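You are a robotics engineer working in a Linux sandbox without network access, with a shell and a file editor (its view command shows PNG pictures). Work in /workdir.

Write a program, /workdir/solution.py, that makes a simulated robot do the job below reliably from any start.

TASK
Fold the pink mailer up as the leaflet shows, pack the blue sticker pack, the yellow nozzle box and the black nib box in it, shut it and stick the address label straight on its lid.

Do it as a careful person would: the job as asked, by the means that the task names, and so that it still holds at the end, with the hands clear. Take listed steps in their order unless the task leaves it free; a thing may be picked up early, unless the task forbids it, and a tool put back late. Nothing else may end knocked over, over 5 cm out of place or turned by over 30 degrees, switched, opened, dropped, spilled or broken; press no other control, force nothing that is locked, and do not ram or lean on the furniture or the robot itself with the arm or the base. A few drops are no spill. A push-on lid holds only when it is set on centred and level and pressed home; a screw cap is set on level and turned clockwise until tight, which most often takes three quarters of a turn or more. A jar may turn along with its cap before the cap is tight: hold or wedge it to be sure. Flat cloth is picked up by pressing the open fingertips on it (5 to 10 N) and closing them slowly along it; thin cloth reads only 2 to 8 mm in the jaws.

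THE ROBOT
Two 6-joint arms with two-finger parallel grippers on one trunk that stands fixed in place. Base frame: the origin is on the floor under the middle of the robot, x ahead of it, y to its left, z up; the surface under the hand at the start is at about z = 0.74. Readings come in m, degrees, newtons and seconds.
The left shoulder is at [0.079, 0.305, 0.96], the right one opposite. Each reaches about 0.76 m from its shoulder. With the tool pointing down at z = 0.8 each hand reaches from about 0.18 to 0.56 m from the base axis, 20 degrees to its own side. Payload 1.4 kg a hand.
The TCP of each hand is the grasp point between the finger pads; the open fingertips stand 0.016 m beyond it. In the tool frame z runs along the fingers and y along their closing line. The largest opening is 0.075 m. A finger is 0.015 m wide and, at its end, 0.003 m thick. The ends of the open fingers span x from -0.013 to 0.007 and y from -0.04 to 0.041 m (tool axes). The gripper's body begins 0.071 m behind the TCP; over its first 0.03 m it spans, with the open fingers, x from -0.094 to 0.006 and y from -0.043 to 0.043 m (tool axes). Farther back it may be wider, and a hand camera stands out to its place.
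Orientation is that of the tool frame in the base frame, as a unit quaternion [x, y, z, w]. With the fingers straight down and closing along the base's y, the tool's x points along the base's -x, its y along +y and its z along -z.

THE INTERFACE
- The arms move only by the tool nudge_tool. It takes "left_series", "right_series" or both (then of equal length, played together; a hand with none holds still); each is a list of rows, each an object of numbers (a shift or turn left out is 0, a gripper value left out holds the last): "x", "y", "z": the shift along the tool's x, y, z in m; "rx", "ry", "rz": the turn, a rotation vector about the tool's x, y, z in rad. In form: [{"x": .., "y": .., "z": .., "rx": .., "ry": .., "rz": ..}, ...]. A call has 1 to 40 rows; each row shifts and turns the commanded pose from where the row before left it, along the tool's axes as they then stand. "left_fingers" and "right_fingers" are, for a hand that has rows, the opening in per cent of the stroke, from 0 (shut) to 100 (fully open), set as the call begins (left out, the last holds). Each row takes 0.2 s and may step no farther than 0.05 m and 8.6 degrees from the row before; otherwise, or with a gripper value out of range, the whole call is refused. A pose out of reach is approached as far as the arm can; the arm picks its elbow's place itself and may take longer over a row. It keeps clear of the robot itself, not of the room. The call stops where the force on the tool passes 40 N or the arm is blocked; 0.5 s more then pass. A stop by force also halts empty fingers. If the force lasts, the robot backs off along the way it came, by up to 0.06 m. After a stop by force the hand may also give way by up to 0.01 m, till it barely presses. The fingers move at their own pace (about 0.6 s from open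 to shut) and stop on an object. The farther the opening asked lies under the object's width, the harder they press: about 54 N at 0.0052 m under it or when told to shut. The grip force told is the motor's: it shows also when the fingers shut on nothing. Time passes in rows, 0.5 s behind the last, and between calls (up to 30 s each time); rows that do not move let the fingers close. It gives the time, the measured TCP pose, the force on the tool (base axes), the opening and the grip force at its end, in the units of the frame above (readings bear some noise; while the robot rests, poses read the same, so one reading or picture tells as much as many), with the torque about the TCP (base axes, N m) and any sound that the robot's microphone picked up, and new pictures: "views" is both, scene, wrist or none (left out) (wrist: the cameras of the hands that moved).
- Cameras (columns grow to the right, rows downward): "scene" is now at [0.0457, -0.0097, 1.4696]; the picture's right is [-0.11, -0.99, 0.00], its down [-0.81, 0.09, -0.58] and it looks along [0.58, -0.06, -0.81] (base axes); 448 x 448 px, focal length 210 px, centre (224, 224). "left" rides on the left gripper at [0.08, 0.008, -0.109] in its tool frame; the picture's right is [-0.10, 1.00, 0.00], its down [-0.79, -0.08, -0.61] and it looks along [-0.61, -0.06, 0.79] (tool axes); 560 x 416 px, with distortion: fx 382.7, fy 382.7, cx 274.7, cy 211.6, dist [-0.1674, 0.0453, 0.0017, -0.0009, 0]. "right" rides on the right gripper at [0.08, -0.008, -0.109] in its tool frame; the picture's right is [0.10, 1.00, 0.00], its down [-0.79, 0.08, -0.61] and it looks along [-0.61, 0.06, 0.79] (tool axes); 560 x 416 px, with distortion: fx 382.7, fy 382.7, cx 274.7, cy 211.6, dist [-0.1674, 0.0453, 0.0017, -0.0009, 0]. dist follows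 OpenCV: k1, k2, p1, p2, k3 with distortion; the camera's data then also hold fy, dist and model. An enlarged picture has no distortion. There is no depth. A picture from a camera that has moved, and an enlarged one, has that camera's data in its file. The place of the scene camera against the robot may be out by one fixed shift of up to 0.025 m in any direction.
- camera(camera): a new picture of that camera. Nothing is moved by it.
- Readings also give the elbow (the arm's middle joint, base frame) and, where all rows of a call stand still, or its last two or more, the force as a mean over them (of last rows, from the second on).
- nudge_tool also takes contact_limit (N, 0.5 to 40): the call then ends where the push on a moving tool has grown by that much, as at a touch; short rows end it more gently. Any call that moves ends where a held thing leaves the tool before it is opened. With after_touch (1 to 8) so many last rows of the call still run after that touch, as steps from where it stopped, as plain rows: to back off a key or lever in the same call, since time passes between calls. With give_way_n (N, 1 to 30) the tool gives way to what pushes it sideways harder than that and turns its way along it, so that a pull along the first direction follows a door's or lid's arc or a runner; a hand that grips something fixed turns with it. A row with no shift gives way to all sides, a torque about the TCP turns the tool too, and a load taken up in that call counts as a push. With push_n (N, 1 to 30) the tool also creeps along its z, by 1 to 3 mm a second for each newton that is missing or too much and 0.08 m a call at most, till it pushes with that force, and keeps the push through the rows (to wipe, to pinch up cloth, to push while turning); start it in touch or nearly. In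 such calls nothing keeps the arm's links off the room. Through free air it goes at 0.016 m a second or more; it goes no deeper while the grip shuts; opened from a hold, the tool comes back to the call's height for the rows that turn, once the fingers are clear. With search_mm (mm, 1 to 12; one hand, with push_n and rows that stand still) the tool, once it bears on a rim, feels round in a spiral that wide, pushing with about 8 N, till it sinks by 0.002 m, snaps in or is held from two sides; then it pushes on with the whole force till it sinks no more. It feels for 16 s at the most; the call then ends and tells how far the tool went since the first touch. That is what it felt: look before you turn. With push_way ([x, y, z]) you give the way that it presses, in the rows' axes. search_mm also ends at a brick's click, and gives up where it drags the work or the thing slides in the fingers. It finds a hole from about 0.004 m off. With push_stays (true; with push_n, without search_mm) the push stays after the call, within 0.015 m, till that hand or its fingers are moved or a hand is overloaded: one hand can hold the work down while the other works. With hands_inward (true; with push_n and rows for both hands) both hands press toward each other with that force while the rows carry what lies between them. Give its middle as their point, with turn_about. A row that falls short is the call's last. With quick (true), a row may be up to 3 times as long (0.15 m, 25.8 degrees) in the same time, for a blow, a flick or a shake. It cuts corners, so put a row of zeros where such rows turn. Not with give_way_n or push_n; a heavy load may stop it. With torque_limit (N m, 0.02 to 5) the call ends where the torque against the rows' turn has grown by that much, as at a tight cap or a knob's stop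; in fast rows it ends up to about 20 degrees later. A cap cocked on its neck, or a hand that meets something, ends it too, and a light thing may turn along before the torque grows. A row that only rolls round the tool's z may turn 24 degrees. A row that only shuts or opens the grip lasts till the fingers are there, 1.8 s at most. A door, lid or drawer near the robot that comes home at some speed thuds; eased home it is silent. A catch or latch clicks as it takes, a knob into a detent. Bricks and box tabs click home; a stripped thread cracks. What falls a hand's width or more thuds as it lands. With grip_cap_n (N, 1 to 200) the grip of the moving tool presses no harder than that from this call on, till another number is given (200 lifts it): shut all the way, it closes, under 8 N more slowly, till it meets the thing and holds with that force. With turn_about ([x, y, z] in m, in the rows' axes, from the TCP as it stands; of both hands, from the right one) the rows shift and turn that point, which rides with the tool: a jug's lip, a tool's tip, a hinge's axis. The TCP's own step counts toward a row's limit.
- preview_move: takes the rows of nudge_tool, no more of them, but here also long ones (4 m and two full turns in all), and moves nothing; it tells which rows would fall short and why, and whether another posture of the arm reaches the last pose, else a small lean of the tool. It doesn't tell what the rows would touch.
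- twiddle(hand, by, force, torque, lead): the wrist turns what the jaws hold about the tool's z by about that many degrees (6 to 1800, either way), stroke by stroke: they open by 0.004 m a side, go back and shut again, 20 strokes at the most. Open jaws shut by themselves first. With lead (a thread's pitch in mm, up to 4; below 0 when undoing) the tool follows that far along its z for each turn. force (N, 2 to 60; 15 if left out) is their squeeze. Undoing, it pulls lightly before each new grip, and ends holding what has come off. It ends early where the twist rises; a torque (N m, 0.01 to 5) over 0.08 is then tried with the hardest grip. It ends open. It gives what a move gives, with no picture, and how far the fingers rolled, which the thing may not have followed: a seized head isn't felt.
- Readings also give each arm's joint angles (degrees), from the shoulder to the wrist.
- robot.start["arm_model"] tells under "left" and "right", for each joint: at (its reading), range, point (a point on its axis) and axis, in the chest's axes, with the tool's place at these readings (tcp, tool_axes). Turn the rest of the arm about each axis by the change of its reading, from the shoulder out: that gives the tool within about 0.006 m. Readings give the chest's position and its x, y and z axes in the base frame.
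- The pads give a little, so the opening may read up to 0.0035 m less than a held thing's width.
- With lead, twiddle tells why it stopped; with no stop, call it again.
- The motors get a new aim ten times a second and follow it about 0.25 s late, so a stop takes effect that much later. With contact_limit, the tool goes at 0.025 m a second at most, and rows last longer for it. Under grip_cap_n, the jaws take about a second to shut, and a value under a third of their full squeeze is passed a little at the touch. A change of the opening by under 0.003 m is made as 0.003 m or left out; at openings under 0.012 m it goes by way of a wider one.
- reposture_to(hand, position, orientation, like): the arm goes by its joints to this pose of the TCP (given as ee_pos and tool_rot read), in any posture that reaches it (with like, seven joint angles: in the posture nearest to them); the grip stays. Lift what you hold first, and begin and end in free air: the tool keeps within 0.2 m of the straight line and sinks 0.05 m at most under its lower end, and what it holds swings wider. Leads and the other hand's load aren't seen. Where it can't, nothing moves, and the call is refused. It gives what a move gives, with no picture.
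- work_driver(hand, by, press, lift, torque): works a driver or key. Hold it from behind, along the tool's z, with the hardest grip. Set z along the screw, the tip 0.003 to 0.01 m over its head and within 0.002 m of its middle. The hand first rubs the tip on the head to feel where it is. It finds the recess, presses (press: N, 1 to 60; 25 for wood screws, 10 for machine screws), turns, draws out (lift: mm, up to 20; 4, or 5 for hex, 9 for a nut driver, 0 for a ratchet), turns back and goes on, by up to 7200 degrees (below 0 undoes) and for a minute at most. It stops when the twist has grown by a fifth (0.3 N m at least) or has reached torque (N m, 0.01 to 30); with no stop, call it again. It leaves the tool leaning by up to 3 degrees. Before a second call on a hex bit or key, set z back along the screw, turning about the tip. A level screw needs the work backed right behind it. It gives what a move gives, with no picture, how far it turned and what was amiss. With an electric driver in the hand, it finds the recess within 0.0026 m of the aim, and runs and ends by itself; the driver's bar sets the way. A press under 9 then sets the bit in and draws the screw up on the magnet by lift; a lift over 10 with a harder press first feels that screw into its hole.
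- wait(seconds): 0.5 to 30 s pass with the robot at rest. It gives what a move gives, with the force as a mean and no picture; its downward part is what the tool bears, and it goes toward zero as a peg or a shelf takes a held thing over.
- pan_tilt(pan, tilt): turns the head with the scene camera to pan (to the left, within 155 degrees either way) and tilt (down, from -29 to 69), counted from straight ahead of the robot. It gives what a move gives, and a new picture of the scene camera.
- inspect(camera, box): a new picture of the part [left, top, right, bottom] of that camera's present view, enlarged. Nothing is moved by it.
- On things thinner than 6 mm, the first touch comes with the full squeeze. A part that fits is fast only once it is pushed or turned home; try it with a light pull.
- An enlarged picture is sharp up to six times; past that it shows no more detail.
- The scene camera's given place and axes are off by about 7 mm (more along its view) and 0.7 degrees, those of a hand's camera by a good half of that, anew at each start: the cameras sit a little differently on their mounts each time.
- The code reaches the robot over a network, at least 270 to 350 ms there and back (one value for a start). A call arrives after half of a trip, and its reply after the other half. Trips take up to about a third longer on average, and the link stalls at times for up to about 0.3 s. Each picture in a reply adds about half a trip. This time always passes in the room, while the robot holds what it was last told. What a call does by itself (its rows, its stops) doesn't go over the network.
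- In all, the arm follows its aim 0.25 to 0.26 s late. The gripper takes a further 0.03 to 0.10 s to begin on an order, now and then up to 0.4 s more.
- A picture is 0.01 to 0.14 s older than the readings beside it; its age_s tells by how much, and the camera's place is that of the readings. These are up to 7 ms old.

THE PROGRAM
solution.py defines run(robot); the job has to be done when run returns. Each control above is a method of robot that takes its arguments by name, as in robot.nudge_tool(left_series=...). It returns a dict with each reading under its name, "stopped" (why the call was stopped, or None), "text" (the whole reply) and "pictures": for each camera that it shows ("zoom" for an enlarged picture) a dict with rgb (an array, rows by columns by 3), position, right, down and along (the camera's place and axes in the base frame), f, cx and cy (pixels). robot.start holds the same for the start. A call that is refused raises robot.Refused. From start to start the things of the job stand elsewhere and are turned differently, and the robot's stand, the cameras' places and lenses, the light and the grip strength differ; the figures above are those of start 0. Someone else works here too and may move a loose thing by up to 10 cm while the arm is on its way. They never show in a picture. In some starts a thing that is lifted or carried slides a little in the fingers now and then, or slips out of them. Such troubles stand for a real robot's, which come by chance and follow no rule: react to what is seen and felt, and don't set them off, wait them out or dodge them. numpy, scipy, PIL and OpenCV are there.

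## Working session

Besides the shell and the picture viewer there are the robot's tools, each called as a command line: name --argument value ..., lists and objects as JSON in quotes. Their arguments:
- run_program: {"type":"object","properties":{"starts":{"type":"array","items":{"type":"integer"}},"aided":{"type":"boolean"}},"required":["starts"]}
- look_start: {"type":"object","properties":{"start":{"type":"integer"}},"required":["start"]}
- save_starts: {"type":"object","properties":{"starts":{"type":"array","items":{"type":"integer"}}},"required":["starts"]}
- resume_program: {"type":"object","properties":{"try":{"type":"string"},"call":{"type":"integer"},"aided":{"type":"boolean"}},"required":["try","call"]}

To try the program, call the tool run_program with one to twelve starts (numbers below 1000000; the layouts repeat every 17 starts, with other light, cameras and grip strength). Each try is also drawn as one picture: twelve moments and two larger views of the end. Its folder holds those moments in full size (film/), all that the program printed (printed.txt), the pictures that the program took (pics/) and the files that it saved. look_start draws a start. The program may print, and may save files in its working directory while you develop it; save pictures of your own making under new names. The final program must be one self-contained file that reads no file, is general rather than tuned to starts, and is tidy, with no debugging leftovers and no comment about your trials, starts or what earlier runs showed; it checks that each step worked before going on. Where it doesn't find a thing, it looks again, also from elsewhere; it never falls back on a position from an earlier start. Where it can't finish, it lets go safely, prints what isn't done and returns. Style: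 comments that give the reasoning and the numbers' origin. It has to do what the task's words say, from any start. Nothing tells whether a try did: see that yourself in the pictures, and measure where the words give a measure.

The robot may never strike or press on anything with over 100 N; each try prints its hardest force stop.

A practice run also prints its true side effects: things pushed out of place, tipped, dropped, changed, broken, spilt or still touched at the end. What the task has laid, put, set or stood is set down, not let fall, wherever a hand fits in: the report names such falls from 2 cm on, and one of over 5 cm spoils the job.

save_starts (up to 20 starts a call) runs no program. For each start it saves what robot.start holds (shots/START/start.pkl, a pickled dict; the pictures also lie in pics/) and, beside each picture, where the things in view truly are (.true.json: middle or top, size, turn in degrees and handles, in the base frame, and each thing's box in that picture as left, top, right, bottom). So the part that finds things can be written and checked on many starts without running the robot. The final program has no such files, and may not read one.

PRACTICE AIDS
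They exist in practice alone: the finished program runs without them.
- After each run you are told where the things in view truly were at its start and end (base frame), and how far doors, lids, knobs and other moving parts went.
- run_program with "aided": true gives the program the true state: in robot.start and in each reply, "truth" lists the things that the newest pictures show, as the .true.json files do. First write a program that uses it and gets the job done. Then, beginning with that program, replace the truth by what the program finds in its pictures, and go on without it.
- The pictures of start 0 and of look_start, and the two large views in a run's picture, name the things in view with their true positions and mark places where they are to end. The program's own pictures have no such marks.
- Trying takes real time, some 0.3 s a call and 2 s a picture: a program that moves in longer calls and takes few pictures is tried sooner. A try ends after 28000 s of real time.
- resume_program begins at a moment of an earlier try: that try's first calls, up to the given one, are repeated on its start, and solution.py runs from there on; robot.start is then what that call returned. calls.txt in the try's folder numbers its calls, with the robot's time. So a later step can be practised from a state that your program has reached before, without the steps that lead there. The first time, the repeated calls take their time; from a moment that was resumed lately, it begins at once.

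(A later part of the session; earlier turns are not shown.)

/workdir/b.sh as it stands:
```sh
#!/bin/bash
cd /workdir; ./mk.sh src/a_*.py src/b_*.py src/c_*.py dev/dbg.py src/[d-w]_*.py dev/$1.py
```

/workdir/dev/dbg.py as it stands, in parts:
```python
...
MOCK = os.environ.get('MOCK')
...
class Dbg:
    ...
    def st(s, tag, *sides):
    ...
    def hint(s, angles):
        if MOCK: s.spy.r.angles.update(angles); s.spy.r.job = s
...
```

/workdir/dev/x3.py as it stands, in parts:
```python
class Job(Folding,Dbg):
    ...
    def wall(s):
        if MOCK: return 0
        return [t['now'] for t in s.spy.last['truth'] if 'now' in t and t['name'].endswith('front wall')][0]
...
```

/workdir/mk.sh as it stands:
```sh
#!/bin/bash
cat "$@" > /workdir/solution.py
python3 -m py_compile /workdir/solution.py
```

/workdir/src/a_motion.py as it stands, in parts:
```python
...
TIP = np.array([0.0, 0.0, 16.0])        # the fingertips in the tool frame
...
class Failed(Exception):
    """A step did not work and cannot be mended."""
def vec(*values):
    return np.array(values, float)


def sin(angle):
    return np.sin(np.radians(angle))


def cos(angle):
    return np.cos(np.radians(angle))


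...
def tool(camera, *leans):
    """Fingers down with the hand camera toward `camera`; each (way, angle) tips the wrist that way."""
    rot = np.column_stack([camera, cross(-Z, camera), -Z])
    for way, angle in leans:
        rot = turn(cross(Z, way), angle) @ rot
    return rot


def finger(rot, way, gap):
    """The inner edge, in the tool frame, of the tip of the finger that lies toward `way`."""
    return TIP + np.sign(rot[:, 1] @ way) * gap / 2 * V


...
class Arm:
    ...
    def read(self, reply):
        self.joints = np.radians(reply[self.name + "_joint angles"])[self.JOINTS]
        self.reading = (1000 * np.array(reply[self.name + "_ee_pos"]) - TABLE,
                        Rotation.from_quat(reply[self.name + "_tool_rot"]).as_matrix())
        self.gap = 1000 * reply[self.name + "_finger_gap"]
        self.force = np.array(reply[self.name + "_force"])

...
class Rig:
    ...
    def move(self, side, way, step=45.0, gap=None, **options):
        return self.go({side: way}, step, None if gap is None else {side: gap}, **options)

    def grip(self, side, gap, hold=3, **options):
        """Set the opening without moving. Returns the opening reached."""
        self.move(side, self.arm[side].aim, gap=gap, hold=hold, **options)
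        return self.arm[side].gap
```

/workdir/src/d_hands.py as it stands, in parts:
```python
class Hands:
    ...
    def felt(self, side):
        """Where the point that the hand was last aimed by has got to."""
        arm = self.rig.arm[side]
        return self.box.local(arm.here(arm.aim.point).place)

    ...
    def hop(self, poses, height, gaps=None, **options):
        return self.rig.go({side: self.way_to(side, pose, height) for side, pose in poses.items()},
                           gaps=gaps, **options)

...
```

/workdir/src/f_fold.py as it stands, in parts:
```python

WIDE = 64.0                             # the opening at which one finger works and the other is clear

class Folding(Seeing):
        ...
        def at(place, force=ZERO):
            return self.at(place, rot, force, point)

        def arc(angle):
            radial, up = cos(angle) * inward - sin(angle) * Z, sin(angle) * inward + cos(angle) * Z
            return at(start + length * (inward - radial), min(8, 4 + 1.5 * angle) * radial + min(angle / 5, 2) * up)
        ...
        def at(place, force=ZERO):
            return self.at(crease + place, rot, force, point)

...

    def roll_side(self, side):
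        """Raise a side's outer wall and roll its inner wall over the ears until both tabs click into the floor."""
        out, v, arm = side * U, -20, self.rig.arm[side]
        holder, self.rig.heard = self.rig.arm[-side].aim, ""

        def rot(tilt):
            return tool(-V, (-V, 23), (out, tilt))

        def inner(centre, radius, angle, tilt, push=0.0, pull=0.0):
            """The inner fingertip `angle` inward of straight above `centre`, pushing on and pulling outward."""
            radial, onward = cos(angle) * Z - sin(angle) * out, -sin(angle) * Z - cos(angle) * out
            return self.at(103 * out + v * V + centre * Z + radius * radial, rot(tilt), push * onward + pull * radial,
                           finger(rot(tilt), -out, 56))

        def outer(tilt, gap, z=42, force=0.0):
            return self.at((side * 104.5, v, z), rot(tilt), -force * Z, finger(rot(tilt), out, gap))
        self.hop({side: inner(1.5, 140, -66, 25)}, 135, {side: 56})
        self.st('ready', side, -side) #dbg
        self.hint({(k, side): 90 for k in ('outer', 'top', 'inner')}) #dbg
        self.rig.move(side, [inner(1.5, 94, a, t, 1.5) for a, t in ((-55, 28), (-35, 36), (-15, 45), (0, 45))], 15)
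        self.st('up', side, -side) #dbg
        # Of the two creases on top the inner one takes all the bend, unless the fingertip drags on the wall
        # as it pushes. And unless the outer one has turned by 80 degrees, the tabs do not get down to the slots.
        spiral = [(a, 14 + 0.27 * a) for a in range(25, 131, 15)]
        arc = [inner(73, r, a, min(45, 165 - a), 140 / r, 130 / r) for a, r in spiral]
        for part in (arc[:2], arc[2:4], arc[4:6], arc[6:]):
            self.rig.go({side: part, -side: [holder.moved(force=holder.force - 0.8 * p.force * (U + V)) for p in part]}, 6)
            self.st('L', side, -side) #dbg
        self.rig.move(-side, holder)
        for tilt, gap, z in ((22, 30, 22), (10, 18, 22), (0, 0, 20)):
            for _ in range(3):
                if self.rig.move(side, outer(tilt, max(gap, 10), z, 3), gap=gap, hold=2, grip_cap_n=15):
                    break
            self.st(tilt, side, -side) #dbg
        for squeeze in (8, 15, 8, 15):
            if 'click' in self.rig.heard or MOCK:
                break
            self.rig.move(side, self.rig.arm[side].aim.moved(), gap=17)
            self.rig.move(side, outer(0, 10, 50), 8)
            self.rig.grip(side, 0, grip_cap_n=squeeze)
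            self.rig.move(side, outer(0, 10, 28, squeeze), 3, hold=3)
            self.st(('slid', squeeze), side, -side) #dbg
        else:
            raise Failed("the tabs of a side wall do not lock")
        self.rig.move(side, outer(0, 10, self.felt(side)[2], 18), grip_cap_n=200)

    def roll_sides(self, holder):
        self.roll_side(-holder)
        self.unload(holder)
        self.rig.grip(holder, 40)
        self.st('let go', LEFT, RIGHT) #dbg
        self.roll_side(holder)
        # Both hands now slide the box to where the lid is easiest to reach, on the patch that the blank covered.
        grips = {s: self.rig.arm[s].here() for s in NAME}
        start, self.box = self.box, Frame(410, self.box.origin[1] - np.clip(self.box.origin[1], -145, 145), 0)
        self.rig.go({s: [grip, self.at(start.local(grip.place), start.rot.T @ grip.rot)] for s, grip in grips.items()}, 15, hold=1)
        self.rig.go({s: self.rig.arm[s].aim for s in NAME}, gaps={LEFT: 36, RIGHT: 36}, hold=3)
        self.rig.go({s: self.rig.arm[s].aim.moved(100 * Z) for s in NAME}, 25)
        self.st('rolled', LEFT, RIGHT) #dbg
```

resume_program --try "036_start9" --call 127 --aided true

```text
start 9: the program ran to its end; ended at 354 s after 27 calls; force stops 0; side effects: mo box right back ear is still touched; mo box left side is still touched; mo box left inner is still touched; picture: runs/038_start9/film.png
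truly, at the start (base frame, m): pink mailer middle [0.432, -0.023, 0.741], turned -64.0 degrees; blue sticker pack middle [0.521, -0.464, 0.756], turned -101.0 degrees; pink mailer inside top [0.435, -0.022, 0.743], turned -64.0 degrees; yellow nozzle box middle [0.605, -0.48, 0.756], turned -101.0 degrees; black nib box middle [0.438, -0.447, 0.756], turned -101.0 degrees; address label middle [0.372, 0.33, 0.815], turned -106.0 degrees; label feeder middle [0.409, 0.319, 0.777], turned -106.0 degrees; pink mailer left inner wall middle [0.339, 0.172, 0.741], turned to 0.0 degrees (shut 90.0, open 0.0); pink mailer left wall top middle [0.355, 0.137, 0.741], turned to 0.0 degrees (shut 90.0, open 0.0); order goods board middle [0.521, -0.464, 0.744], turned -101.0 degrees; pink mailer left outer wall middle [0.372, 0.102, 0.741], turned to 0.0 degrees (shut 90.0, open 0.0); pink mailer left back ear middle [0.465, 0.135, 0.741], turned to 0.0 degrees (shut 90.0, open 0.0); pink mailer left front ear middle [0.288, 0.05, 0.741], turned to -0.0 degrees (shut 90.0, open 0.0); pink mailer left lid wing middle [0.559, 0.169, 0.741], turned to 0.0 degrees (shut 90.0, open 0.0)
truly, at the end (base frame, m): pink mailer middle [0.39, -0.071, 0.741], turned -90.0 degrees; pink mailer inside top [0.394, -0.071, 0.743], turned -90.0 degrees; yellow nozzle box middle [0.605, -0.48, 0.756], turned -101.0 degrees; address label middle [0.372, 0.33, 0.815], turned -106.0 degrees; pink mailer left front ear middle [0.35, 0.029, 0.779], turned to 90.0 degrees (shut 90.0, open 0.0); pink mailer right back ear middle [0.424, -0.171, 0.775], turned to 89.0 degrees (shut 90.0, open 0.0); pink mailer left inner wall middle [0.39, 0.026, 0.781], turned to 119.5 degrees (shut 90.0, open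 0.0); pink mailer left outer wall middle [0.39, 0.032, 0.777], turned to 90.3 degrees (shut 90.0, open 0.0); pink mailer left wall top middle [0.39, 0.029, 0.814], turned to 60.1 degrees (shut 90.0, open 0.0); pink mailer right outer wall middle [0.39, -0.204, 0.761], turned to 33.3 degrees (shut 90.0, open 0.0); pink mailer right front ear middle [0.35, -0.169, 0.779], turned to 93.7 degrees (shut 90.0, open 0.0); pink mailer left back ear middle [0.424, 0.029, 0.775], turned to 90.0 degrees (shut 90.0, open 0.0); pink mailer right wall top middle [0.39, -0.236, 0.783], turned to 7.0 degrees (shut 90.0, open 0.0); pink mailer right inner wall middle [0.39, -0.251, 0.818], turned to 28.9 degrees (shut 90.0, open 0.0); pink mailer right lid wing middle [0.453, -0.189, 0.876], turned to 0.1 degrees (shut 90.0, open 0.0); pink mailer front wall middle [0.321, -0.071, 0.776], turned to 82.4 degrees (shut 90.0, open 0.0)
truly, parts that move: pink mailer left inner wall turns from 90 (shut) to 0 (open) degrees: 0 at the start, 0 to 125.1 on the way, 119.5 at the end; pink mailer left wall top turns from 90 (shut) to 0 (open) degrees: 0 at the start, 0 to 60.1 on the way, 60.1 at the end; pink mailer left outer wall turns from 90 (shut) to 0 (open) degrees: 0 at the start, 0 to 90.4 on the way, 90.3 at the end; pink mailer left back ear turns from 90 (shut) to 0 (open) degrees: 0 at the start, 0 to 94.3 on the way, 90 at the end; pink mailer left front ear turns from 90 (shut) to 0 (open) degrees: -0 at the start, -0 to 92.5 on the way, 90 at the end; pink mailer left lid wing turns from 90 (shut) to 0 (open) degrees: 0 at the start, 0 to 0 on the way, 0 at the end; pink mailer right back ear turns from 90 (shut) to 0 (open) degrees: 89.5 at the start, 89 to 90.7 on the way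, 89 at the end; pink mailer right outer wall turns from 90 (shut) to 0 (open) degrees: 33.4 at the start, 33.3 to 33.4 on the way, 33.3 at the end
```

```bash
cd /workdir; cat runs/038_start9/log.txt | cut -c1-170; ls runs/038_start9
```

```text
resumed after back 0.4000000000000341
[128] ready l(-233,-20,62.9)F(0,-0,3)g56 r(101,24,38.9)F(-0,-0,9)g2 
[129] up l(-103,-21,96.1)F(-4,-3,3)g56 r(101,24,38.9)F(0,0,9)g2 Li=22 Lo=82 Lt=16
[130] L l(-79,-20,101.2)F(-4,0,3)g56 r(97,25,39.1)F(2,-5,19)g2 Li=31 Lo=88 Lt=20
[131] L l(-69,-21,89.3)F(-5,-2,5)g56 r(98,25,38.9)F(4,-5,19)g2 Li=45 Lo=90 Lt=30
[132] L l(-62,-20,70.0)F(-3,0,7)g56 r(100,25,38.6)F(1,-4,20)g2 Lbe=93 Li=75 Lt=32
[133] L l(-65,-22,41.6)F(1,2,-2)g56 r(101,25,38.5)F(-1,-3,18)g2 Li=112
[135] 22 l(-102,-21,23.1)F(0,-3,1)g39 r(101,25,38.3)F(-0,-6,20)g2 Lfe=91 Li=120 Lt=30
[136] 10 l(-100,-22,24.5)F(-2,-3,6)g22 r(101,25,38.3)F(-0,-3,19)g2 Li=125 Lt=39
[137] 0 l(-100,-22,23.6)F(2,-1,7)g14 r(101,26,38.3)F(-0,-4,19)g2 Lbe=90 Lt=50
[141] ('slid', 8) l(-102,-20,30.2)F(0,0,5)g11 r(100,26,38.4)F(0,-3,17)g2 Li=122 Lt=56
[145] ('slid', 15) l(-104,-19,32.9)F(-1,-3,22)g9 r(100,27,38.4)F(-1,-1,15)g2 Li=120 Lt=60 |-1,2 y1 t0
[149] ('slid', 8) l(-104,-20,30.6)F(1,0,9)g9 r(100,27,38.5)F(-0,-1,17)g2 Ro=33 |-1,3 y0 t0
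[153] ('slid', 15) l(-105,-20,33.0)F(1,-2,21)g9 r(100,27,38.5)F(-1,-1,14)g2  |-1,3 y0 t0
FAILED the tabs of a side wall do not lock
calls.pkl
calls.txt
film
film.png
keep.pkl
log.txt
pics
printed.txt
solution.py
v_08_end.png
```

```bash
cd /workdir && python3 - <<'E'
s=open('src/f_fold.py').read()
i=s.index("    def roll_side"); j=s.index("    def roll_sides")
s=s[:i]+'''    def roll_side(self, side):
        """Raise a side's outer wall and roll its inner wall over the ears until both tabs click into the floor."""
        out, v = side * U, 16
        self.rig.heard = ""

        def rot(tilt):
            return tool(-V, (-V, 44), (out, tilt))

        def inner(centre, radius, angle, tilt, push=0.0):
            """The inner fingertip `angle` inward of straight above `centre`, pushing on along its arc."""
            radial, onward = cos(angle) * Z - sin(angle) * out, -sin(angle) * Z - cos(angle) * out
            return self.at(103 * out + v * V + centre * Z + radius * radial, rot(tilt), push * onward, finger(rot(tilt), -out, 56))

        def outer(tilt, gap, z, force=0.0):
            return self.at((side * 104.5, v, z), rot(tilt), -force * Z, finger(rot(tilt), out, gap))
        self.hop({side: inner(1.5, 140, -62, 20)}, 135, {side: 56})
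        self.st('ready', side, -side) #dbg
        self.hint({(k, side): 90 for k in ('outer', 'top', 'inner')}) #dbg
        self.rig.move(side, [inner(1.5, 104, a, t, 1.5) for a, t in ((-52, 24), (-35, 32), (-15, 40), (0, 40))]
                      + [inner(73, 36, a, 40, 3) for a in range(25, 116, 15)], 10)
        self.st('L', side, -side) #dbg
        for tilt, gap in ((30, 36), (20, 27), (10, 19), (0, 12)):
            for _ in range(3):
                if self.rig.move(side, outer(tilt, gap, 36, 2), gap=gap, hold=1, grip_cap_n=12):
                    break
            self.st(tilt, side, -side) #dbg
        # The rolled edge now stands 3 mm too high for the tabs to reach their slots. Leaning as it does,
        # the hand gets its palm down on that edge before its fingertips reach the floor.
        for force in (16, 24, 32):
            self.rig.move(side, [outer(0, 12, 18, 4), outer(0, 12, 12, force)], 4, gap=12, hold=2)
            self.st(('palm', force), side, -side) #dbg
            self.rig.grip(side, 0, grip_cap_n=25)
            self.st('squeezed', side, -side) #dbg
            if 'click' in self.rig.heard or MOCK:
                return self.rig.move(side, outer(0, 10, self.felt(side)[2], 16))
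        raise Failed("the tabs of a side wall do not lock")

'''+s[j:]
open('src/f_fold.py','w').write(s)
E
./b.sh x1 && for b in 366,-68 366,-160 366,100 430,0; do python3 dev/mock.py 9 $b | sed -n '/^roll/,/^goods/p'; done
```

```text
roll
  10 plates=0(l:f+b/('outer', -1))
  ('palm', 16) card=0(l:plate/('top', -1)) plates=0(l:f+b/('outer', -1))
  squeezed card=0(l:plate/('front ear', -1)) plates=0(l:f+b/('front ear', -1))
  10 plates=0(r:f-b/('outer', 1))
  0 plates=0(r:f+b/('inner', 1))
  ('palm', 16) card=0(r:plate/('top', 1)) plates=0(r:f-b/('outer', 1))
  squeezed card=0(r:plate/('front ear', 1)) plates=0(r:f+b/('front ear', 1))
goods
roll
  10 plates=0(l:f+b/('outer', -1))
  ('palm', 16) card=0(l:plate/('top', -1)) plates=0(l:f+b/('outer', -1))
  squeezed card=0(l:plate/('front ear', -1)) plates=0(l:f+b/('front ear', -1))
  10 plates=0(r:f-b/('outer', 1))
  0 plates=0(r:f+b/('inner', 1))
  ('palm', 16) card=0(r:plate/('top', 1)) plates=0(r:f-b/('outer', 1))
  squeezed card=0(r:plate/('front ear', 1)) plates=0(r:f+b/('front ear', 1))
goods
roll
  10 plates=0(r:f-b/('outer', 1))
  0 plates=0(r:f+b/('inner', 1))
  ('palm', 16) card=0(r:plate/('top', 1)) plates=0(r:f-b/('outer', 1))
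  squeezed card=0(r:plate/('front ear', 1)) plates=0(r:f+b/('front ear', 1))
  10 plates=0(l:f+b/('outer', -1))
  ('palm', 16) card=0(l:plate/('top', -1)) plates=0(l:f+b/('outer', -1))
  squeezed card=0(l:plate/('front ear', -1)) plates=0(l:f+b/('front ear', -1))
goods
roll
  10 plates=0(r:f-b/('outer', 1))
  0 plates=0(r:f+b/('inner', 1))
  ('palm', 16) card=0(r:plate/('top', 1)) plates=0(r:f-b/('outer', 1))
  squeezed card=0(r:plate/('front ear', 1)) plates=0(r:f+b/('front ear', 1))
  10 plates=0(l:f+b/('outer', -1))
  ('palm', 16) card=0(l:plate/('top', -1)) plates=0(l:f+b/('outer', -1))
  squeezed card=0(l:plate/('front ear', -1)) plates=0(l:f+b/('front ear', -1))
goods
```

resume_program --try "036_start9" --call 127 --aided true

```text
start 9: the program ran to its end; ended at 331 s after 13 calls; force stops 2, the hardest at 50 N; side effects: mo box right back ear is still touched; mo box left side is still touched; mo box left inner is still touched; mo box left roll is still touched; picture: runs/039_start9/film.png
truly, at the start (base frame, m): pink mailer middle [0.432, -0.023, 0.741], turned -64.0 degrees; blue sticker pack middle [0.521, -0.464, 0.756], turned -101.0 degrees; pink mailer inside top [0.435, -0.022, 0.743], turned -64.0 degrees; yellow nozzle box middle [0.605, -0.48, 0.756], turned -101.0 degrees; black nib box middle [0.438, -0.447, 0.756], turned -101.0 degrees; address label middle [0.372, 0.33, 0.815], turned -106.0 degrees; label feeder middle [0.409, 0.319, 0.777], turned -106.0 degrees; pink mailer left inner wall middle [0.339, 0.172, 0.741], turned to 0.0 degrees (shut 90.0, open 0.0); pink mailer left wall top middle [0.355, 0.137, 0.741], turned to 0.0 degrees (shut 90.0, open 0.0); order goods board middle [0.521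, -0.464, 0.744], turned -101.0 degrees; pink mailer left outer wall middle [0.372, 0.102, 0.741], turned to 0.0 degrees (shut 90.0, open 0.0); pink mailer left back ear middle [0.465, 0.135, 0.741], turned to 0.0 degrees (shut 90.0, open 0.0); pink mailer left front ear middle [0.288, 0.05, 0.741], turned to -0.0 degrees (shut 90.0, open 0.0); pink mailer left lid wing middle [0.559, 0.169, 0.741], turned to 0.0 degrees (shut 90.0, open 0.0)
truly, at the end (base frame, m): pink mailer middle [0.396, -0.076, 0.742], turned -91.0 degrees; pink mailer inside top [0.4, -0.076, 0.744], turned -91.0 degrees; yellow nozzle box middle [0.605, -0.48, 0.756], turned -101.0 degrees; pink mailer left outer wall middle [0.397, 0.027, 0.778], turned to 90.0 degrees (shut 90.0, open 0.0); pink mailer left inner wall middle [0.397, 0.021, 0.781], turned to 110.3 degrees (shut 90.0, open 0.0); pink mailer left back ear middle [0.431, 0.023, 0.777], turned to 89.6 degrees (shut 90.0, open 0.0); pink mailer right back ear middle [0.428, -0.177, 0.777], turned to 89.7 degrees (shut 90.0, open 0.0); pink mailer left wall top middle [0.396, 0.024, 0.815], turned to 69.7 degrees (shut 90.0, open 0.0); pink mailer right outer wall middle [0.393, -0.209, 0.762], turned to 33.4 degrees (shut 90.0, open 0.0); pink mailer left front ear middle [0.358, 0.025, 0.779], turned to 89.6 degrees (shut 90.0, open 0.0); pink mailer right front ear middle [0.354, -0.173, 0.779], turned to 93.7 degrees (shut 90.0, open 0.0); pink mailer right wall top middle [0.392, -0.241, 0.784], turned to 7.0 degrees (shut 90.0, open 0.0); pink mailer right inner wall middle [0.391, -0.256, 0.819], turned to 29.0 degrees (shut 90.0, open 0.0); pink mailer right lid wing middle [0.454, -0.196, 0.877], turned to 0.1 degrees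 (shut 90.0, open 0.0); pink mailer left lid wing middle [0.459, 0.042, 0.877], turned to -1.5 degrees (shut 90.0, open 0.0); pink mailer back wall middle [0.458, -0.077, 0.779], turned to 91.1 degrees (shut 90.0, open 0.0)
truly, parts that move: pink mailer left inner wall turns from 90 (shut) to 0 (open) degrees: 0 at the start, 0 to 125.5 on the way, 110.3 at the end; pink mailer left wall top turns from 90 (shut) to 0 (open) degrees: 0 at the start, 0 to 69.7 on the way, 69.7 at the end; pink mailer left outer wall turns from 90 (shut) to 0 (open) degrees: 0 at the start, 0 to 90.3 on the way, 90 at the end; pink mailer left back ear turns from 90 (shut) to 0 (open) degrees: 0 at the start, 0 to 90 on the way, 89.6 at the end; pink mailer left front ear turns from 90 (shut) to 0 (open) degrees: -0 at the start, -0 to 92.5 on the way, 89.6 at the end; pink mailer left lid wing turns from 90 (shut) to 0 (open) degrees: 0 at the start, -1.5 to 0 on the way, -1.5 at the end; pink mailer right back ear turns from 90 (shut) to 0 (open) degrees: 89.5 at the start, 89.4 to 89.9 on the way, 89.7 at the end; pink mailer right outer wall turns from 90 (shut) to 0 (open) degrees: 33.4 at the start, 33.4 to 33.4 on the way, 33.4 at the end
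```

```bash
cd /workdir; cat runs/039_start9/log.txt | cut -c1-170; ls runs/039_start9
```

```text
resumed after back 0.4000000000000341
[128] ready l(-228,16,72.3)F(-0,-1,3)g56 r(101,24,38.9)F(0,-0,9)g2 
[129] L l(-70,19,64.8)F(1,1,3)g56 r(101,24,38.9)F(-0,1,12)g2 Li=88 Lo=88 Lt=32
[130] 30 l(-105,18,36.3)F(0,0,3)g35 r(100,24,39.0)F(-1,1,11)g2 Lfe=89 Li=112 Lt=29
[131] 20 l(-102,17,37.8)F(-2,-2,2)g27 r(100,24,39.0)F(-1,1,11)g2 Li=126 Lo=90 Lt=27
[132] 10 l(-101,17,39.6)F(1,2,2)g20 r(100,24,39.0)F(-0,1,11)g2 Lt=36
[133] 0 l(-100,17,40.1)F(-2,-1,4)g16 r(100,24,39.0)F(-1,2,11)g2 Li=124 Lt=44
[134] ('palm', 16) l(-106,15,17.7)F(-4,-7,37)g12 r(100,24,38.9)F(-1,2,9)g2 Li=120 Lt=56
[135] squeezed l(-106,16,17.5)F(-5,-5,35)g9 r(100,24,38.9)F(-0,2,11)g2 Li=118 Lt=61
  !! 136 stopped in row 9 (left hand): the force on the tool passed its limit at 41 N 
[136] ('palm', 24) l(-95,26,28.2)F(-2,-2,14)g12 r(101,30,43.4)F(2,-0,3)g2 Li=110 Lt=67 |2,4 y0 t1
[137] squeezed l(-94,25,27.7)F(1,3,13)g9 r(101,25,38.4)F(1,-2,16)g2 Lt=69 |3,3 y0 t0
  !! 138 stopped in row 11 (left hand): the force on the tool passed its limit at 50 N 
[138] ('palm', 32) l(-91,33,30.1)F(-2,-0,14)g12 r(103,34,45.5)F(1,0,4)g2  |4,11 y-1 t2
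[139] squeezed l(-91,31,29.0)F(2,4,12)g9 r(103,28,39.3)F(2,1,16)g2  |4,9 y-1 t1
FAILED the tabs of a side wall do not lock
calls.pkl
calls.txt
film
film.png
keep.pkl
log.txt
pics
printed.txt
solution.py
v_08_end.png
```

```bash
cd /workdir && python3 - <<'E'
s=open('src/f_fold.py').read()
i=s.index("        for tilt, gap in ((30, 36)"); j=s.index("    def roll_sides")
s=s[:i]+'''        for tilt, gap in ((28, 38), (14, 27), (0, 20)):
            for _ in range(3):
                if self.rig.move(side, outer(tilt, gap, 36 - (28 - tilt) / 3, 2), gap=gap, hold=1, grip_cap_n=25):
                    break
            self.st(tilt, side, -side) #dbg
        # The rolled edge now stands 3 mm too high for the tabs to reach their slots. Leaning as it does,
        # the hand gets its palm down on that edge before its fingertips reach the floor.
        self.rig.move(side, [outer(0, 20, 20, 4), outer(0, 20, 17, 14)], 4, hold=1)
        self.st('palm', side, -side) #dbg
        for gap, force in ((20, 26), (20, 26), (15, 26), (0, 26), (16, 32), (16, 32), (0, 32)):
            self.rig.move(side, outer(0, max(gap, 10), self.felt(side)[2], force), gap=gap, hold=3)
            self.st((gap, force), side, -side) #dbg
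            if ('click' in self.rig.heard and not gap) or MOCK:
                return self.rig.move(side, outer(0, 10, self.felt(side)[2], 16))
        raise Failed("the tabs of a side wall do not lock")

'''+s[j:]
open('src/f_fold.py','w').write(s)
E
./b.sh x1
```

```text
(no output)
```

resume_program --try "036_start9" --call 127 --aided true

```text
start 9: the program ran to its end; ended at 336 s after 16 calls; force stops 3, the hardest at 51 N; side effects: mo box right back ear is still touched; mo box left side is still touched; mo box left inner is still touched; mo box left roll is still touched; picture: runs/040_start9/film.png
truly, at the start (base frame, m): pink mailer middle [0.432, -0.023, 0.741], turned -64.0 degrees; blue sticker pack middle [0.521, -0.464, 0.756], turned -101.0 degrees; pink mailer inside top [0.435, -0.022, 0.743], turned -64.0 degrees; yellow nozzle box middle [0.605, -0.48, 0.756], turned -101.0 degrees; black nib box middle [0.438, -0.447, 0.756], turned -101.0 degrees; address label middle [0.372, 0.33, 0.815], turned -106.0 degrees; label feeder middle [0.409, 0.319, 0.777], turned -106.0 degrees; pink mailer left inner wall middle [0.339, 0.172, 0.741], turned to 0.0 degrees (shut 90.0, open 0.0); pink mailer left wall top middle [0.355, 0.137, 0.741], turned to 0.0 degrees (shut 90.0, open 0.0); order goods board middle [0.521, -0.464, 0.744], turned -101.0 degrees; pink mailer left outer wall middle [0.372, 0.102, 0.741], turned to 0.0 degrees (shut 90.0, open 0.0); pink mailer left back ear middle [0.465, 0.135, 0.741], turned to 0.0 degrees (shut 90.0, open 0.0); pink mailer left front ear middle [0.288, 0.05, 0.741], turned to -0.0 degrees (shut 90.0, open 0.0); pink mailer left lid wing middle [0.559, 0.169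, 0.741], turned to 0.0 degrees (shut 90.0, open 0.0)
truly, at the end (base frame, m): pink mailer middle [0.39, -0.077, 0.741], turned -90.0 degrees; pink mailer inside top [0.394, -0.077, 0.743], turned -90.0 degrees; yellow nozzle box middle [0.605, -0.48, 0.756], turned -101.0 degrees; pink mailer left outer wall middle [0.39, 0.026, 0.777], turned to 89.9 degrees (shut 90.0, open 0.0); pink mailer left inner wall middle [0.39, 0.02, 0.78], turned to 110.6 degrees (shut 90.0, open 0.0); pink mailer right back ear middle [0.424, -0.177, 0.775], turned to 90.8 degrees (shut 90.0, open 0.0); pink mailer left back ear middle [0.424, 0.023, 0.775], turned to 89.6 degrees (shut 90.0, open 0.0); pink mailer left wall top middle [0.39, 0.023, 0.814], turned to 69.4 degrees (shut 90.0, open 0.0); pink mailer left front ear middle [0.351, 0.023, 0.779], turned to 89.6 degrees (shut 90.0, open 0.0); pink mailer right outer wall middle [0.39, -0.21, 0.761], turned to 33.3 degrees (shut 90.0, open 0.0); pink mailer right front ear middle [0.35, -0.175, 0.779], turned to 93.7 degrees (shut 90.0, open 0.0); pink mailer right wall top middle [0.389, -0.242, 0.783], turned to 7.0 degrees (shut 90.0, open 0.0); pink mailer right inner wall middle [0.389, -0.257, 0.818], turned to 29.0 degrees (shut 90.0, open 0.0); pink mailer right lid wing middle [0.452, -0.196, 0.876], turned to 0.1 degrees (shut 90.0, open 0.0); pink mailer back wall middle [0.453, -0.077, 0.777], turned to 91.2 degrees (shut 90.0, open 0.0); pink mailer left lid wing middle [0.453, 0.041, 0.875], turned to -1.4 degrees (shut 90.0, open 0.0)
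truly, parts that move: pink mailer left inner wall turns from 90 (shut) to 0 (open) degrees: 0 at the start, 0 to 125.1 on the way, 110.6 at the end; pink mailer left wall top turns from 90 (shut) to 0 (open) degrees: 0 at the start, 0 to 69.7 on the way, 69.4 at the end; pink mailer left outer wall turns from 90 (shut) to 0 (open) degrees: 0 at the start, 0 to 90.3 on the way, 89.9 at the end; pink mailer left back ear turns from 90 (shut) to 0 (open) degrees: 0 at the start, 0 to 90.7 on the way, 89.6 at the end; pink mailer left front ear turns from 90 (shut) to 0 (open) degrees: -0 at the start, -0 to 92.5 on the way, 89.6 at the end; pink mailer left lid wing turns from 90 (shut) to 0 (open) degrees: 0 at the start, -1.4 to 0 on the way, -1.4 at the end; pink mailer right back ear turns from 90 (shut) to 0 (open) degrees: 89.5 at the start, 89.4 to 90.8 on the way, 90.8 at the end; pink mailer right outer wall turns from 90 (shut) to 0 (open) degrees: 33.4 at the start, 33.3 to 33.4 on the way, 33.3 at the end
```

```bash
cd /workdir; cat runs/040_start9/log.txt | cut -c1-170; ls runs/040_start9
```

```text
resumed after back 0.4000000000000341
[128] ready l(-228,16,72.3)F(-0,-1,3)g56 r(101,24,38.9)F(0,-0,9)g2 
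[129] L l(-70,19,64.8)F(1,1,3)g56 r(101,24,38.9)F(-0,1,12)g2 Li=88 Lo=88 Lt=32
[130] 28 l(-104,18,36.0)F(-1,-0,2)g38 r(100,24,39.0)F(-1,0,11)g2 Lfe=90 Li=109 Lt=30
[131] 14 l(-102,18,35.1)F(-2,-2,5)g27 r(100,24,39.0)F(-1,1,11)g2 Li=125 Lo=90
  !! 132 stopped in row 3 (left hand): the held thing left the tool; the commanded pose is now the measured one
  !! 133 stopped in row 5 (left hand): the held thing left the tool; the commanded pose is now the measured one
[134] 0 l(-102,19,28.6)F(-0,-0,3)g20 r(100,25,38.5)F(1,-1,14)g2 Li=122 Lt=45 Ro=33
[135] palm l(-103,15,19.8)F(-3,-4,29)g20 r(100,25,38.5)F(-0,1,13)g2 Li=120 Lt=48
[136] (20, 26) l(-106,12,16.1)F(2,0,28)g20 r(100,25,38.4)F(-0,0,14)g2 Li=116 Lt=52
  !! 137 stopped in row 3 (left hand): the force on the tool passed its limit at 40 N 
[137] (20, 26) l(-91,24,28.6)F(-2,-1,14)g20 r(100,32,44.1)F(0,1,2)g2  |2,6 y0 t1
[138] (15, 26) l(-102,9,18.9)F(3,8,17)g15 r(100,24,38.0)F(-0,4,12)g2 Lt=57 |2,2 y1 t0
  !! 139 stopped in row 3 (left hand): the force on the tool passed its limit at 41 N 
[139] (0, 26) l(-93,20,25.2)F(2,2,17)g9 r(100,34,46.0)F(1,-1,3)g2 Lt=63 |3,7 y1 t2
[140] (16, 32) l(-100,9,14.7)F(3,11,23)g16 r(102,25,37.5)F(-1,1,15)g2 Li=104 Lt=70 |3,3 y0 t0
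  !! 141 stopped in row 2 (left hand): the force on the tool passed its limit at 51 N 
[141] (16, 32) l(-87,25,26.7)F(-4,0,13)g16 r(104,34,44.9)F(2,-0,4)g2  |6,9 y0 t2
[142] (0, 32) l(-98,13,18.1)F(4,7,21)g9 r(102,24,37.8)F(3,2,17)g2 Li=111 |5,3 y0 t0
FAILED the tabs of a side wall do not lock
calls.pkl
calls.txt
film
film.png
keep.pkl
log.txt
pics
printed.txt
solution.py
v_08_end.png
```

```bash
cd /workdir
python3 - <<'E'
s=open('src/f_fold.py').read()
i=s.index("        for tilt, gap in ((28, 38)"); j=s.index("    def roll_sides")
s=s[:i]+'''        for tilt, gap, z in ((24, 44, 32), (0, 40, 28)):
            for _ in range(3):
                if self.rig.move(side, outer(tilt, gap, z, 2), gap=gap, hold=1, grip_cap_n=20):
                    break
            self.st(tilt, side, -side) #dbg

        def on_ridge(gap, z, force):
            """The palm over the rolled edge, with the outer fingertip against the wall."""
            palm = PALM + finger(rot(0), out, gap - 12) - TIP
            return self.at((side * 98.5, v - 65, z), rot(0), -force * Z, palm)
        # The rolled edge now stands 5 mm too high for the tabs to reach their slots. Leaning as it does,
        # the hand gets its palm down on that edge before its fingertips reach the floor.
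        for gap, z, force in ((40, 81, 3), (40, 78, 10), (40, 76.5, 16), (40, 75, 22), (30, 74.5, 22), (20, 74.5, 22), (13, 74.5, 22), (0, 74.5, 22)):
            self.rig.move(side, on_ridge(max(gap, 10), z, force), 4, gap=gap, hold=3)
            self.st((gap, z, force), side, -side) #dbg
        if 'click' in self.rig.heard or MOCK:
            return self.rig.move(side, on_ridge(10, 74.5, 16))
        raise Failed("the tabs of a side wall do not lock")

'''+s[j:]
s=s.replace("WIDE = 64.0 ","PALM = vec(6, 0, -71)                   # the front edge of the gripper's body in the tool frame\nWIDE = 64.0 ")
open('src/f_fold.py','w').write(s)
E
./b.sh x1 && python3 dev/mock.py 9 366,-68 | sed -n '/^roll/,/^goods/p' | cut -c1-150
```

```text
roll
  0 plates=0(l:f+b/('outer', -1))
  (40, 81, 3) card=5(l:plate/('top', -1)) plates=0(l:f+b/('outer', -1))
  (40, 78, 10) card=2(l:plate/('top', -1)) plates=0(l:f+b/('outer', -1))
  (40, 76.5, 16) card=0(l:plate/('top', -1)) plates=0(l:f+b/('outer', -1))
  (30, 74.5, 22) card=0(l:plate/('outer', -1)) plates=0(l:f+b/('outer', -1))
  (0, 74.5, 22) card=0(l:plate/('outer', -1)) plates=0(l:f+b/('front ear', -1))
  0 plates=0(r:f-b/('outer', 1))
  (40, 81, 3) arms=41(m5/m5) card=5(r:plate/('top', 1)) plates=0(r:f-b/('outer', 1))
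  (40, 78, 10) arms=41(m5/m5) card=2(r:plate/('top', 1)) plates=0(r:f-b/('outer', 1))
  (40, 76.5, 16) arms=40(m5/m5) card=0(r:plate/('top', 1)) plates=0(r:f-b/('outer', 1))
  (30, 74.5, 22) card=0(r:plate/('outer', 1)) plates=0(r:f-b/('outer', 1))
  (0, 74.5, 22) card=0(r:plate/('outer', 1)) plates=0(r:f+b/('front ear', 1))
goods
```

resume_program --try "036_start9" --call 127 --aided true

```text
start 9: the program ran to its end; ended at 330 s after 13 calls; force stops 0; side effects: mo box right back ear is still touched; mo box left side is still touched; mo box left inner is still touched; mo box left roll is still touched; picture: runs/041_start9/film.png
truly, at the start (base frame, m): pink mailer middle [0.432, -0.023, 0.741], turned -64.0 degrees; blue sticker pack middle [0.521, -0.464, 0.756], turned -101.0 degrees; pink mailer inside top [0.435, -0.022, 0.743], turned -64.0 degrees; yellow nozzle box middle [0.605, -0.48, 0.756], turned -101.0 degrees; black nib box middle [0.438, -0.447, 0.756], turned -101.0 degrees; address label middle [0.372, 0.33, 0.815], turned -106.0 degrees; label feeder middle [0.409, 0.319, 0.777], turned -106.0 degrees; pink mailer left inner wall middle [0.339, 0.172, 0.741], turned to 0.0 degrees (shut 90.0, open 0.0); pink mailer left wall top middle [0.355, 0.137, 0.741], turned to 0.0 degrees (shut 90.0, open 0.0); order goods board middle [0.521, -0.464, 0.744], turned -101.0 degrees; pink mailer left outer wall middle [0.372, 0.102, 0.741], turned to 0.0 degrees (shut 90.0, open 0.0); pink mailer left back ear middle [0.465, 0.135, 0.741], turned to 0.0 degrees (shut 90.0, open 0.0); pink mailer left front ear middle [0.288, 0.05, 0.741], turned to -0.0 degrees (shut 90.0, open 0.0); pink mailer left lid wing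 middle [0.559, 0.169, 0.741], turned to 0.0 degrees (shut 90.0, open 0.0)
truly, at the end (base frame, m): pink mailer middle [0.39, -0.075, 0.741], turned -91.0 degrees; pink mailer inside top [0.394, -0.075, 0.743], turned -91.0 degrees; yellow nozzle box middle [0.605, -0.48, 0.756], turned -101.0 degrees; pink mailer left outer wall middle [0.391, 0.028, 0.777], turned to 90.3 degrees (shut 90.0, open 0.0); pink mailer left inner wall middle [0.391, 0.022, 0.781], turned to 118.6 degrees (shut 90.0, open 0.0); pink mailer left back ear middle [0.426, 0.025, 0.775], turned to 89.9 degrees (shut 90.0, open 0.0); pink mailer right back ear middle [0.423, -0.176, 0.775], turned to 89.5 degrees (shut 90.0, open 0.0); pink mailer left wall top middle [0.391, 0.025, 0.814], turned to 61.1 degrees (shut 90.0, open 0.0); pink mailer right outer wall middle [0.388, -0.208, 0.761], turned to 33.4 degrees (shut 90.0, open 0.0); pink mailer left front ear middle [0.352, 0.026, 0.779], turned to 89.9 degrees (shut 90.0, open 0.0); pink mailer right front ear middle [0.349, -0.172, 0.779], turned to 93.7 degrees (shut 90.0, open 0.0); pink mailer right wall top middle [0.387, -0.24, 0.783], turned to 7.0 degrees (shut 90.0, open 0.0); pink mailer right inner wall middle [0.387, -0.255, 0.818], turned to 29.0 degrees (shut 90.0, open 0.0); pink mailer right lid wing middle [0.451, -0.194, 0.876], turned to 0.1 degrees (shut 90.0, open 0.0); pink mailer back wall middle [0.453, -0.076, 0.777], turned to 91.2 degrees (shut 90.0, open 0.0); pink mailer left lid wing middle [0.455, 0.043, 0.875], turned to -1.5 degrees (shut 90.0, open 0.0)
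truly, parts that move: pink mailer left inner wall turns from 90 (shut) to 0 (open) degrees: 0 at the start, 0 to 122.1 on the way, 118.6 at the end; pink mailer left wall top turns from 90 (shut) to 0 (open) degrees: 0 at the start, 0 to 61.1 on the way, 61.1 at the end; pink mailer left outer wall turns from 90 (shut) to 0 (open) degrees: 0 at the start, 0 to 90.3 on the way, 90.3 at the end; pink mailer left back ear turns from 90 (shut) to 0 (open) degrees: 0 at the start, 0 to 89.9 on the way, 89.9 at the end; pink mailer left front ear turns from 90 (shut) to 0 (open) degrees: -0 at the start, -0 to 92.5 on the way, 89.9 at the end; pink mailer left lid wing turns from 90 (shut) to 0 (open) degrees: 0 at the start, -1.5 to 0 on the way, -1.5 at the end; pink mailer right back ear turns from 90 (shut) to 0 (open) degrees: 89.5 at the start, 89.4 to 89.6 on the way, 89.5 at the end; pink mailer right outer wall turns from 90 (shut) to 0 (open) degrees: 33.4 at the start, 33.4 to 33.4 on the way, 33.4 at the end
```

```bash
cd /workdir; d=$(ls -d runs/*start9 | tail -1); echo $d; cat $d/log.txt | cut -c1-170; ls $d
```

```text
runs/041_start9
resumed after back 0.4000000000000341
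[128] ready l(-228,16,72.3)F(-0,-1,3)g56 r(101,24,38.9)F(0,-0,9)g2 
[129] L l(-70,19,64.8)F(1,1,3)g56 r(101,24,38.9)F(-0,1,12)g2 Li=88 Lo=88 Lt=32
[130] 24 l(-103,18,33.1)F(-1,1,-1)g44 r(100,24,39.0)F(-1,1,11)g2 Lfe=91 Li=105 Lt=30
[131] 0 l(-103,16,28.5)F(-2,-3,5)g40 r(101,24,39.0)F(-1,1,10)g2 Li=122 Lo=90 Lt=28
[132] (40, 81, 3) l(-98,-49,85.9)F(-4,-4,13)g40 r(101,24,39.0)F(0,1,9)g2 
[133] (40, 78, 10) l(-99,-49,83.8)F(-2,-5,24)g40 r(101,24,38.9)F(-0,3,10)g2 Li=119 Lt=31
[134] (40, 76.5, 16) l(-99,-49,81.7)F(-1,-7,28)g40 r(101,24,38.9)F(-0,3,9)g2 Li=117 Lt=34
[135] (40, 75, 22) l(-100,-51,78.1)F(-1,-9,32)g40 r(101,24,38.9)F(-1,3,9)g2 Li=111 Lt=40
[136] (30, 74.5, 22) l(-99,-50,77.2)F(1,-8,31)g29 r(101,24,38.9)F(-1,1,10)g2 Li=106 Lt=53
[137] (20, 74.5, 22) l(-99,-49,77.4)F(1,-9,30)g20 r(100,24,38.9)F(-1,2,11)g2 Li=111 Lt=57
  !! 138 stopped in row 4 (left hand): the held thing left the tool; the commanded pose is now the measured one
[138] (13, 74.5, 22) l(-95,24,28.9)F(-2,-3,12)g12 r(101,30,44.1)F(0,0,1)g2 Li=117 Lt=60 |2,4 y0 t1
[139] (0, 74.5, 22) l(-99,-48,74.5)F(5,-2,32)g8 r(102,24,38.8)F(2,1,11)g2 Li=119 |3,3 y-1 t0
FAILED the tabs of a side wall do not lock
calls.pkl
calls.txt
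film
film.png
keep.pkl
log.txt
pics
printed.txt
solution.py
v_08_end.png
```

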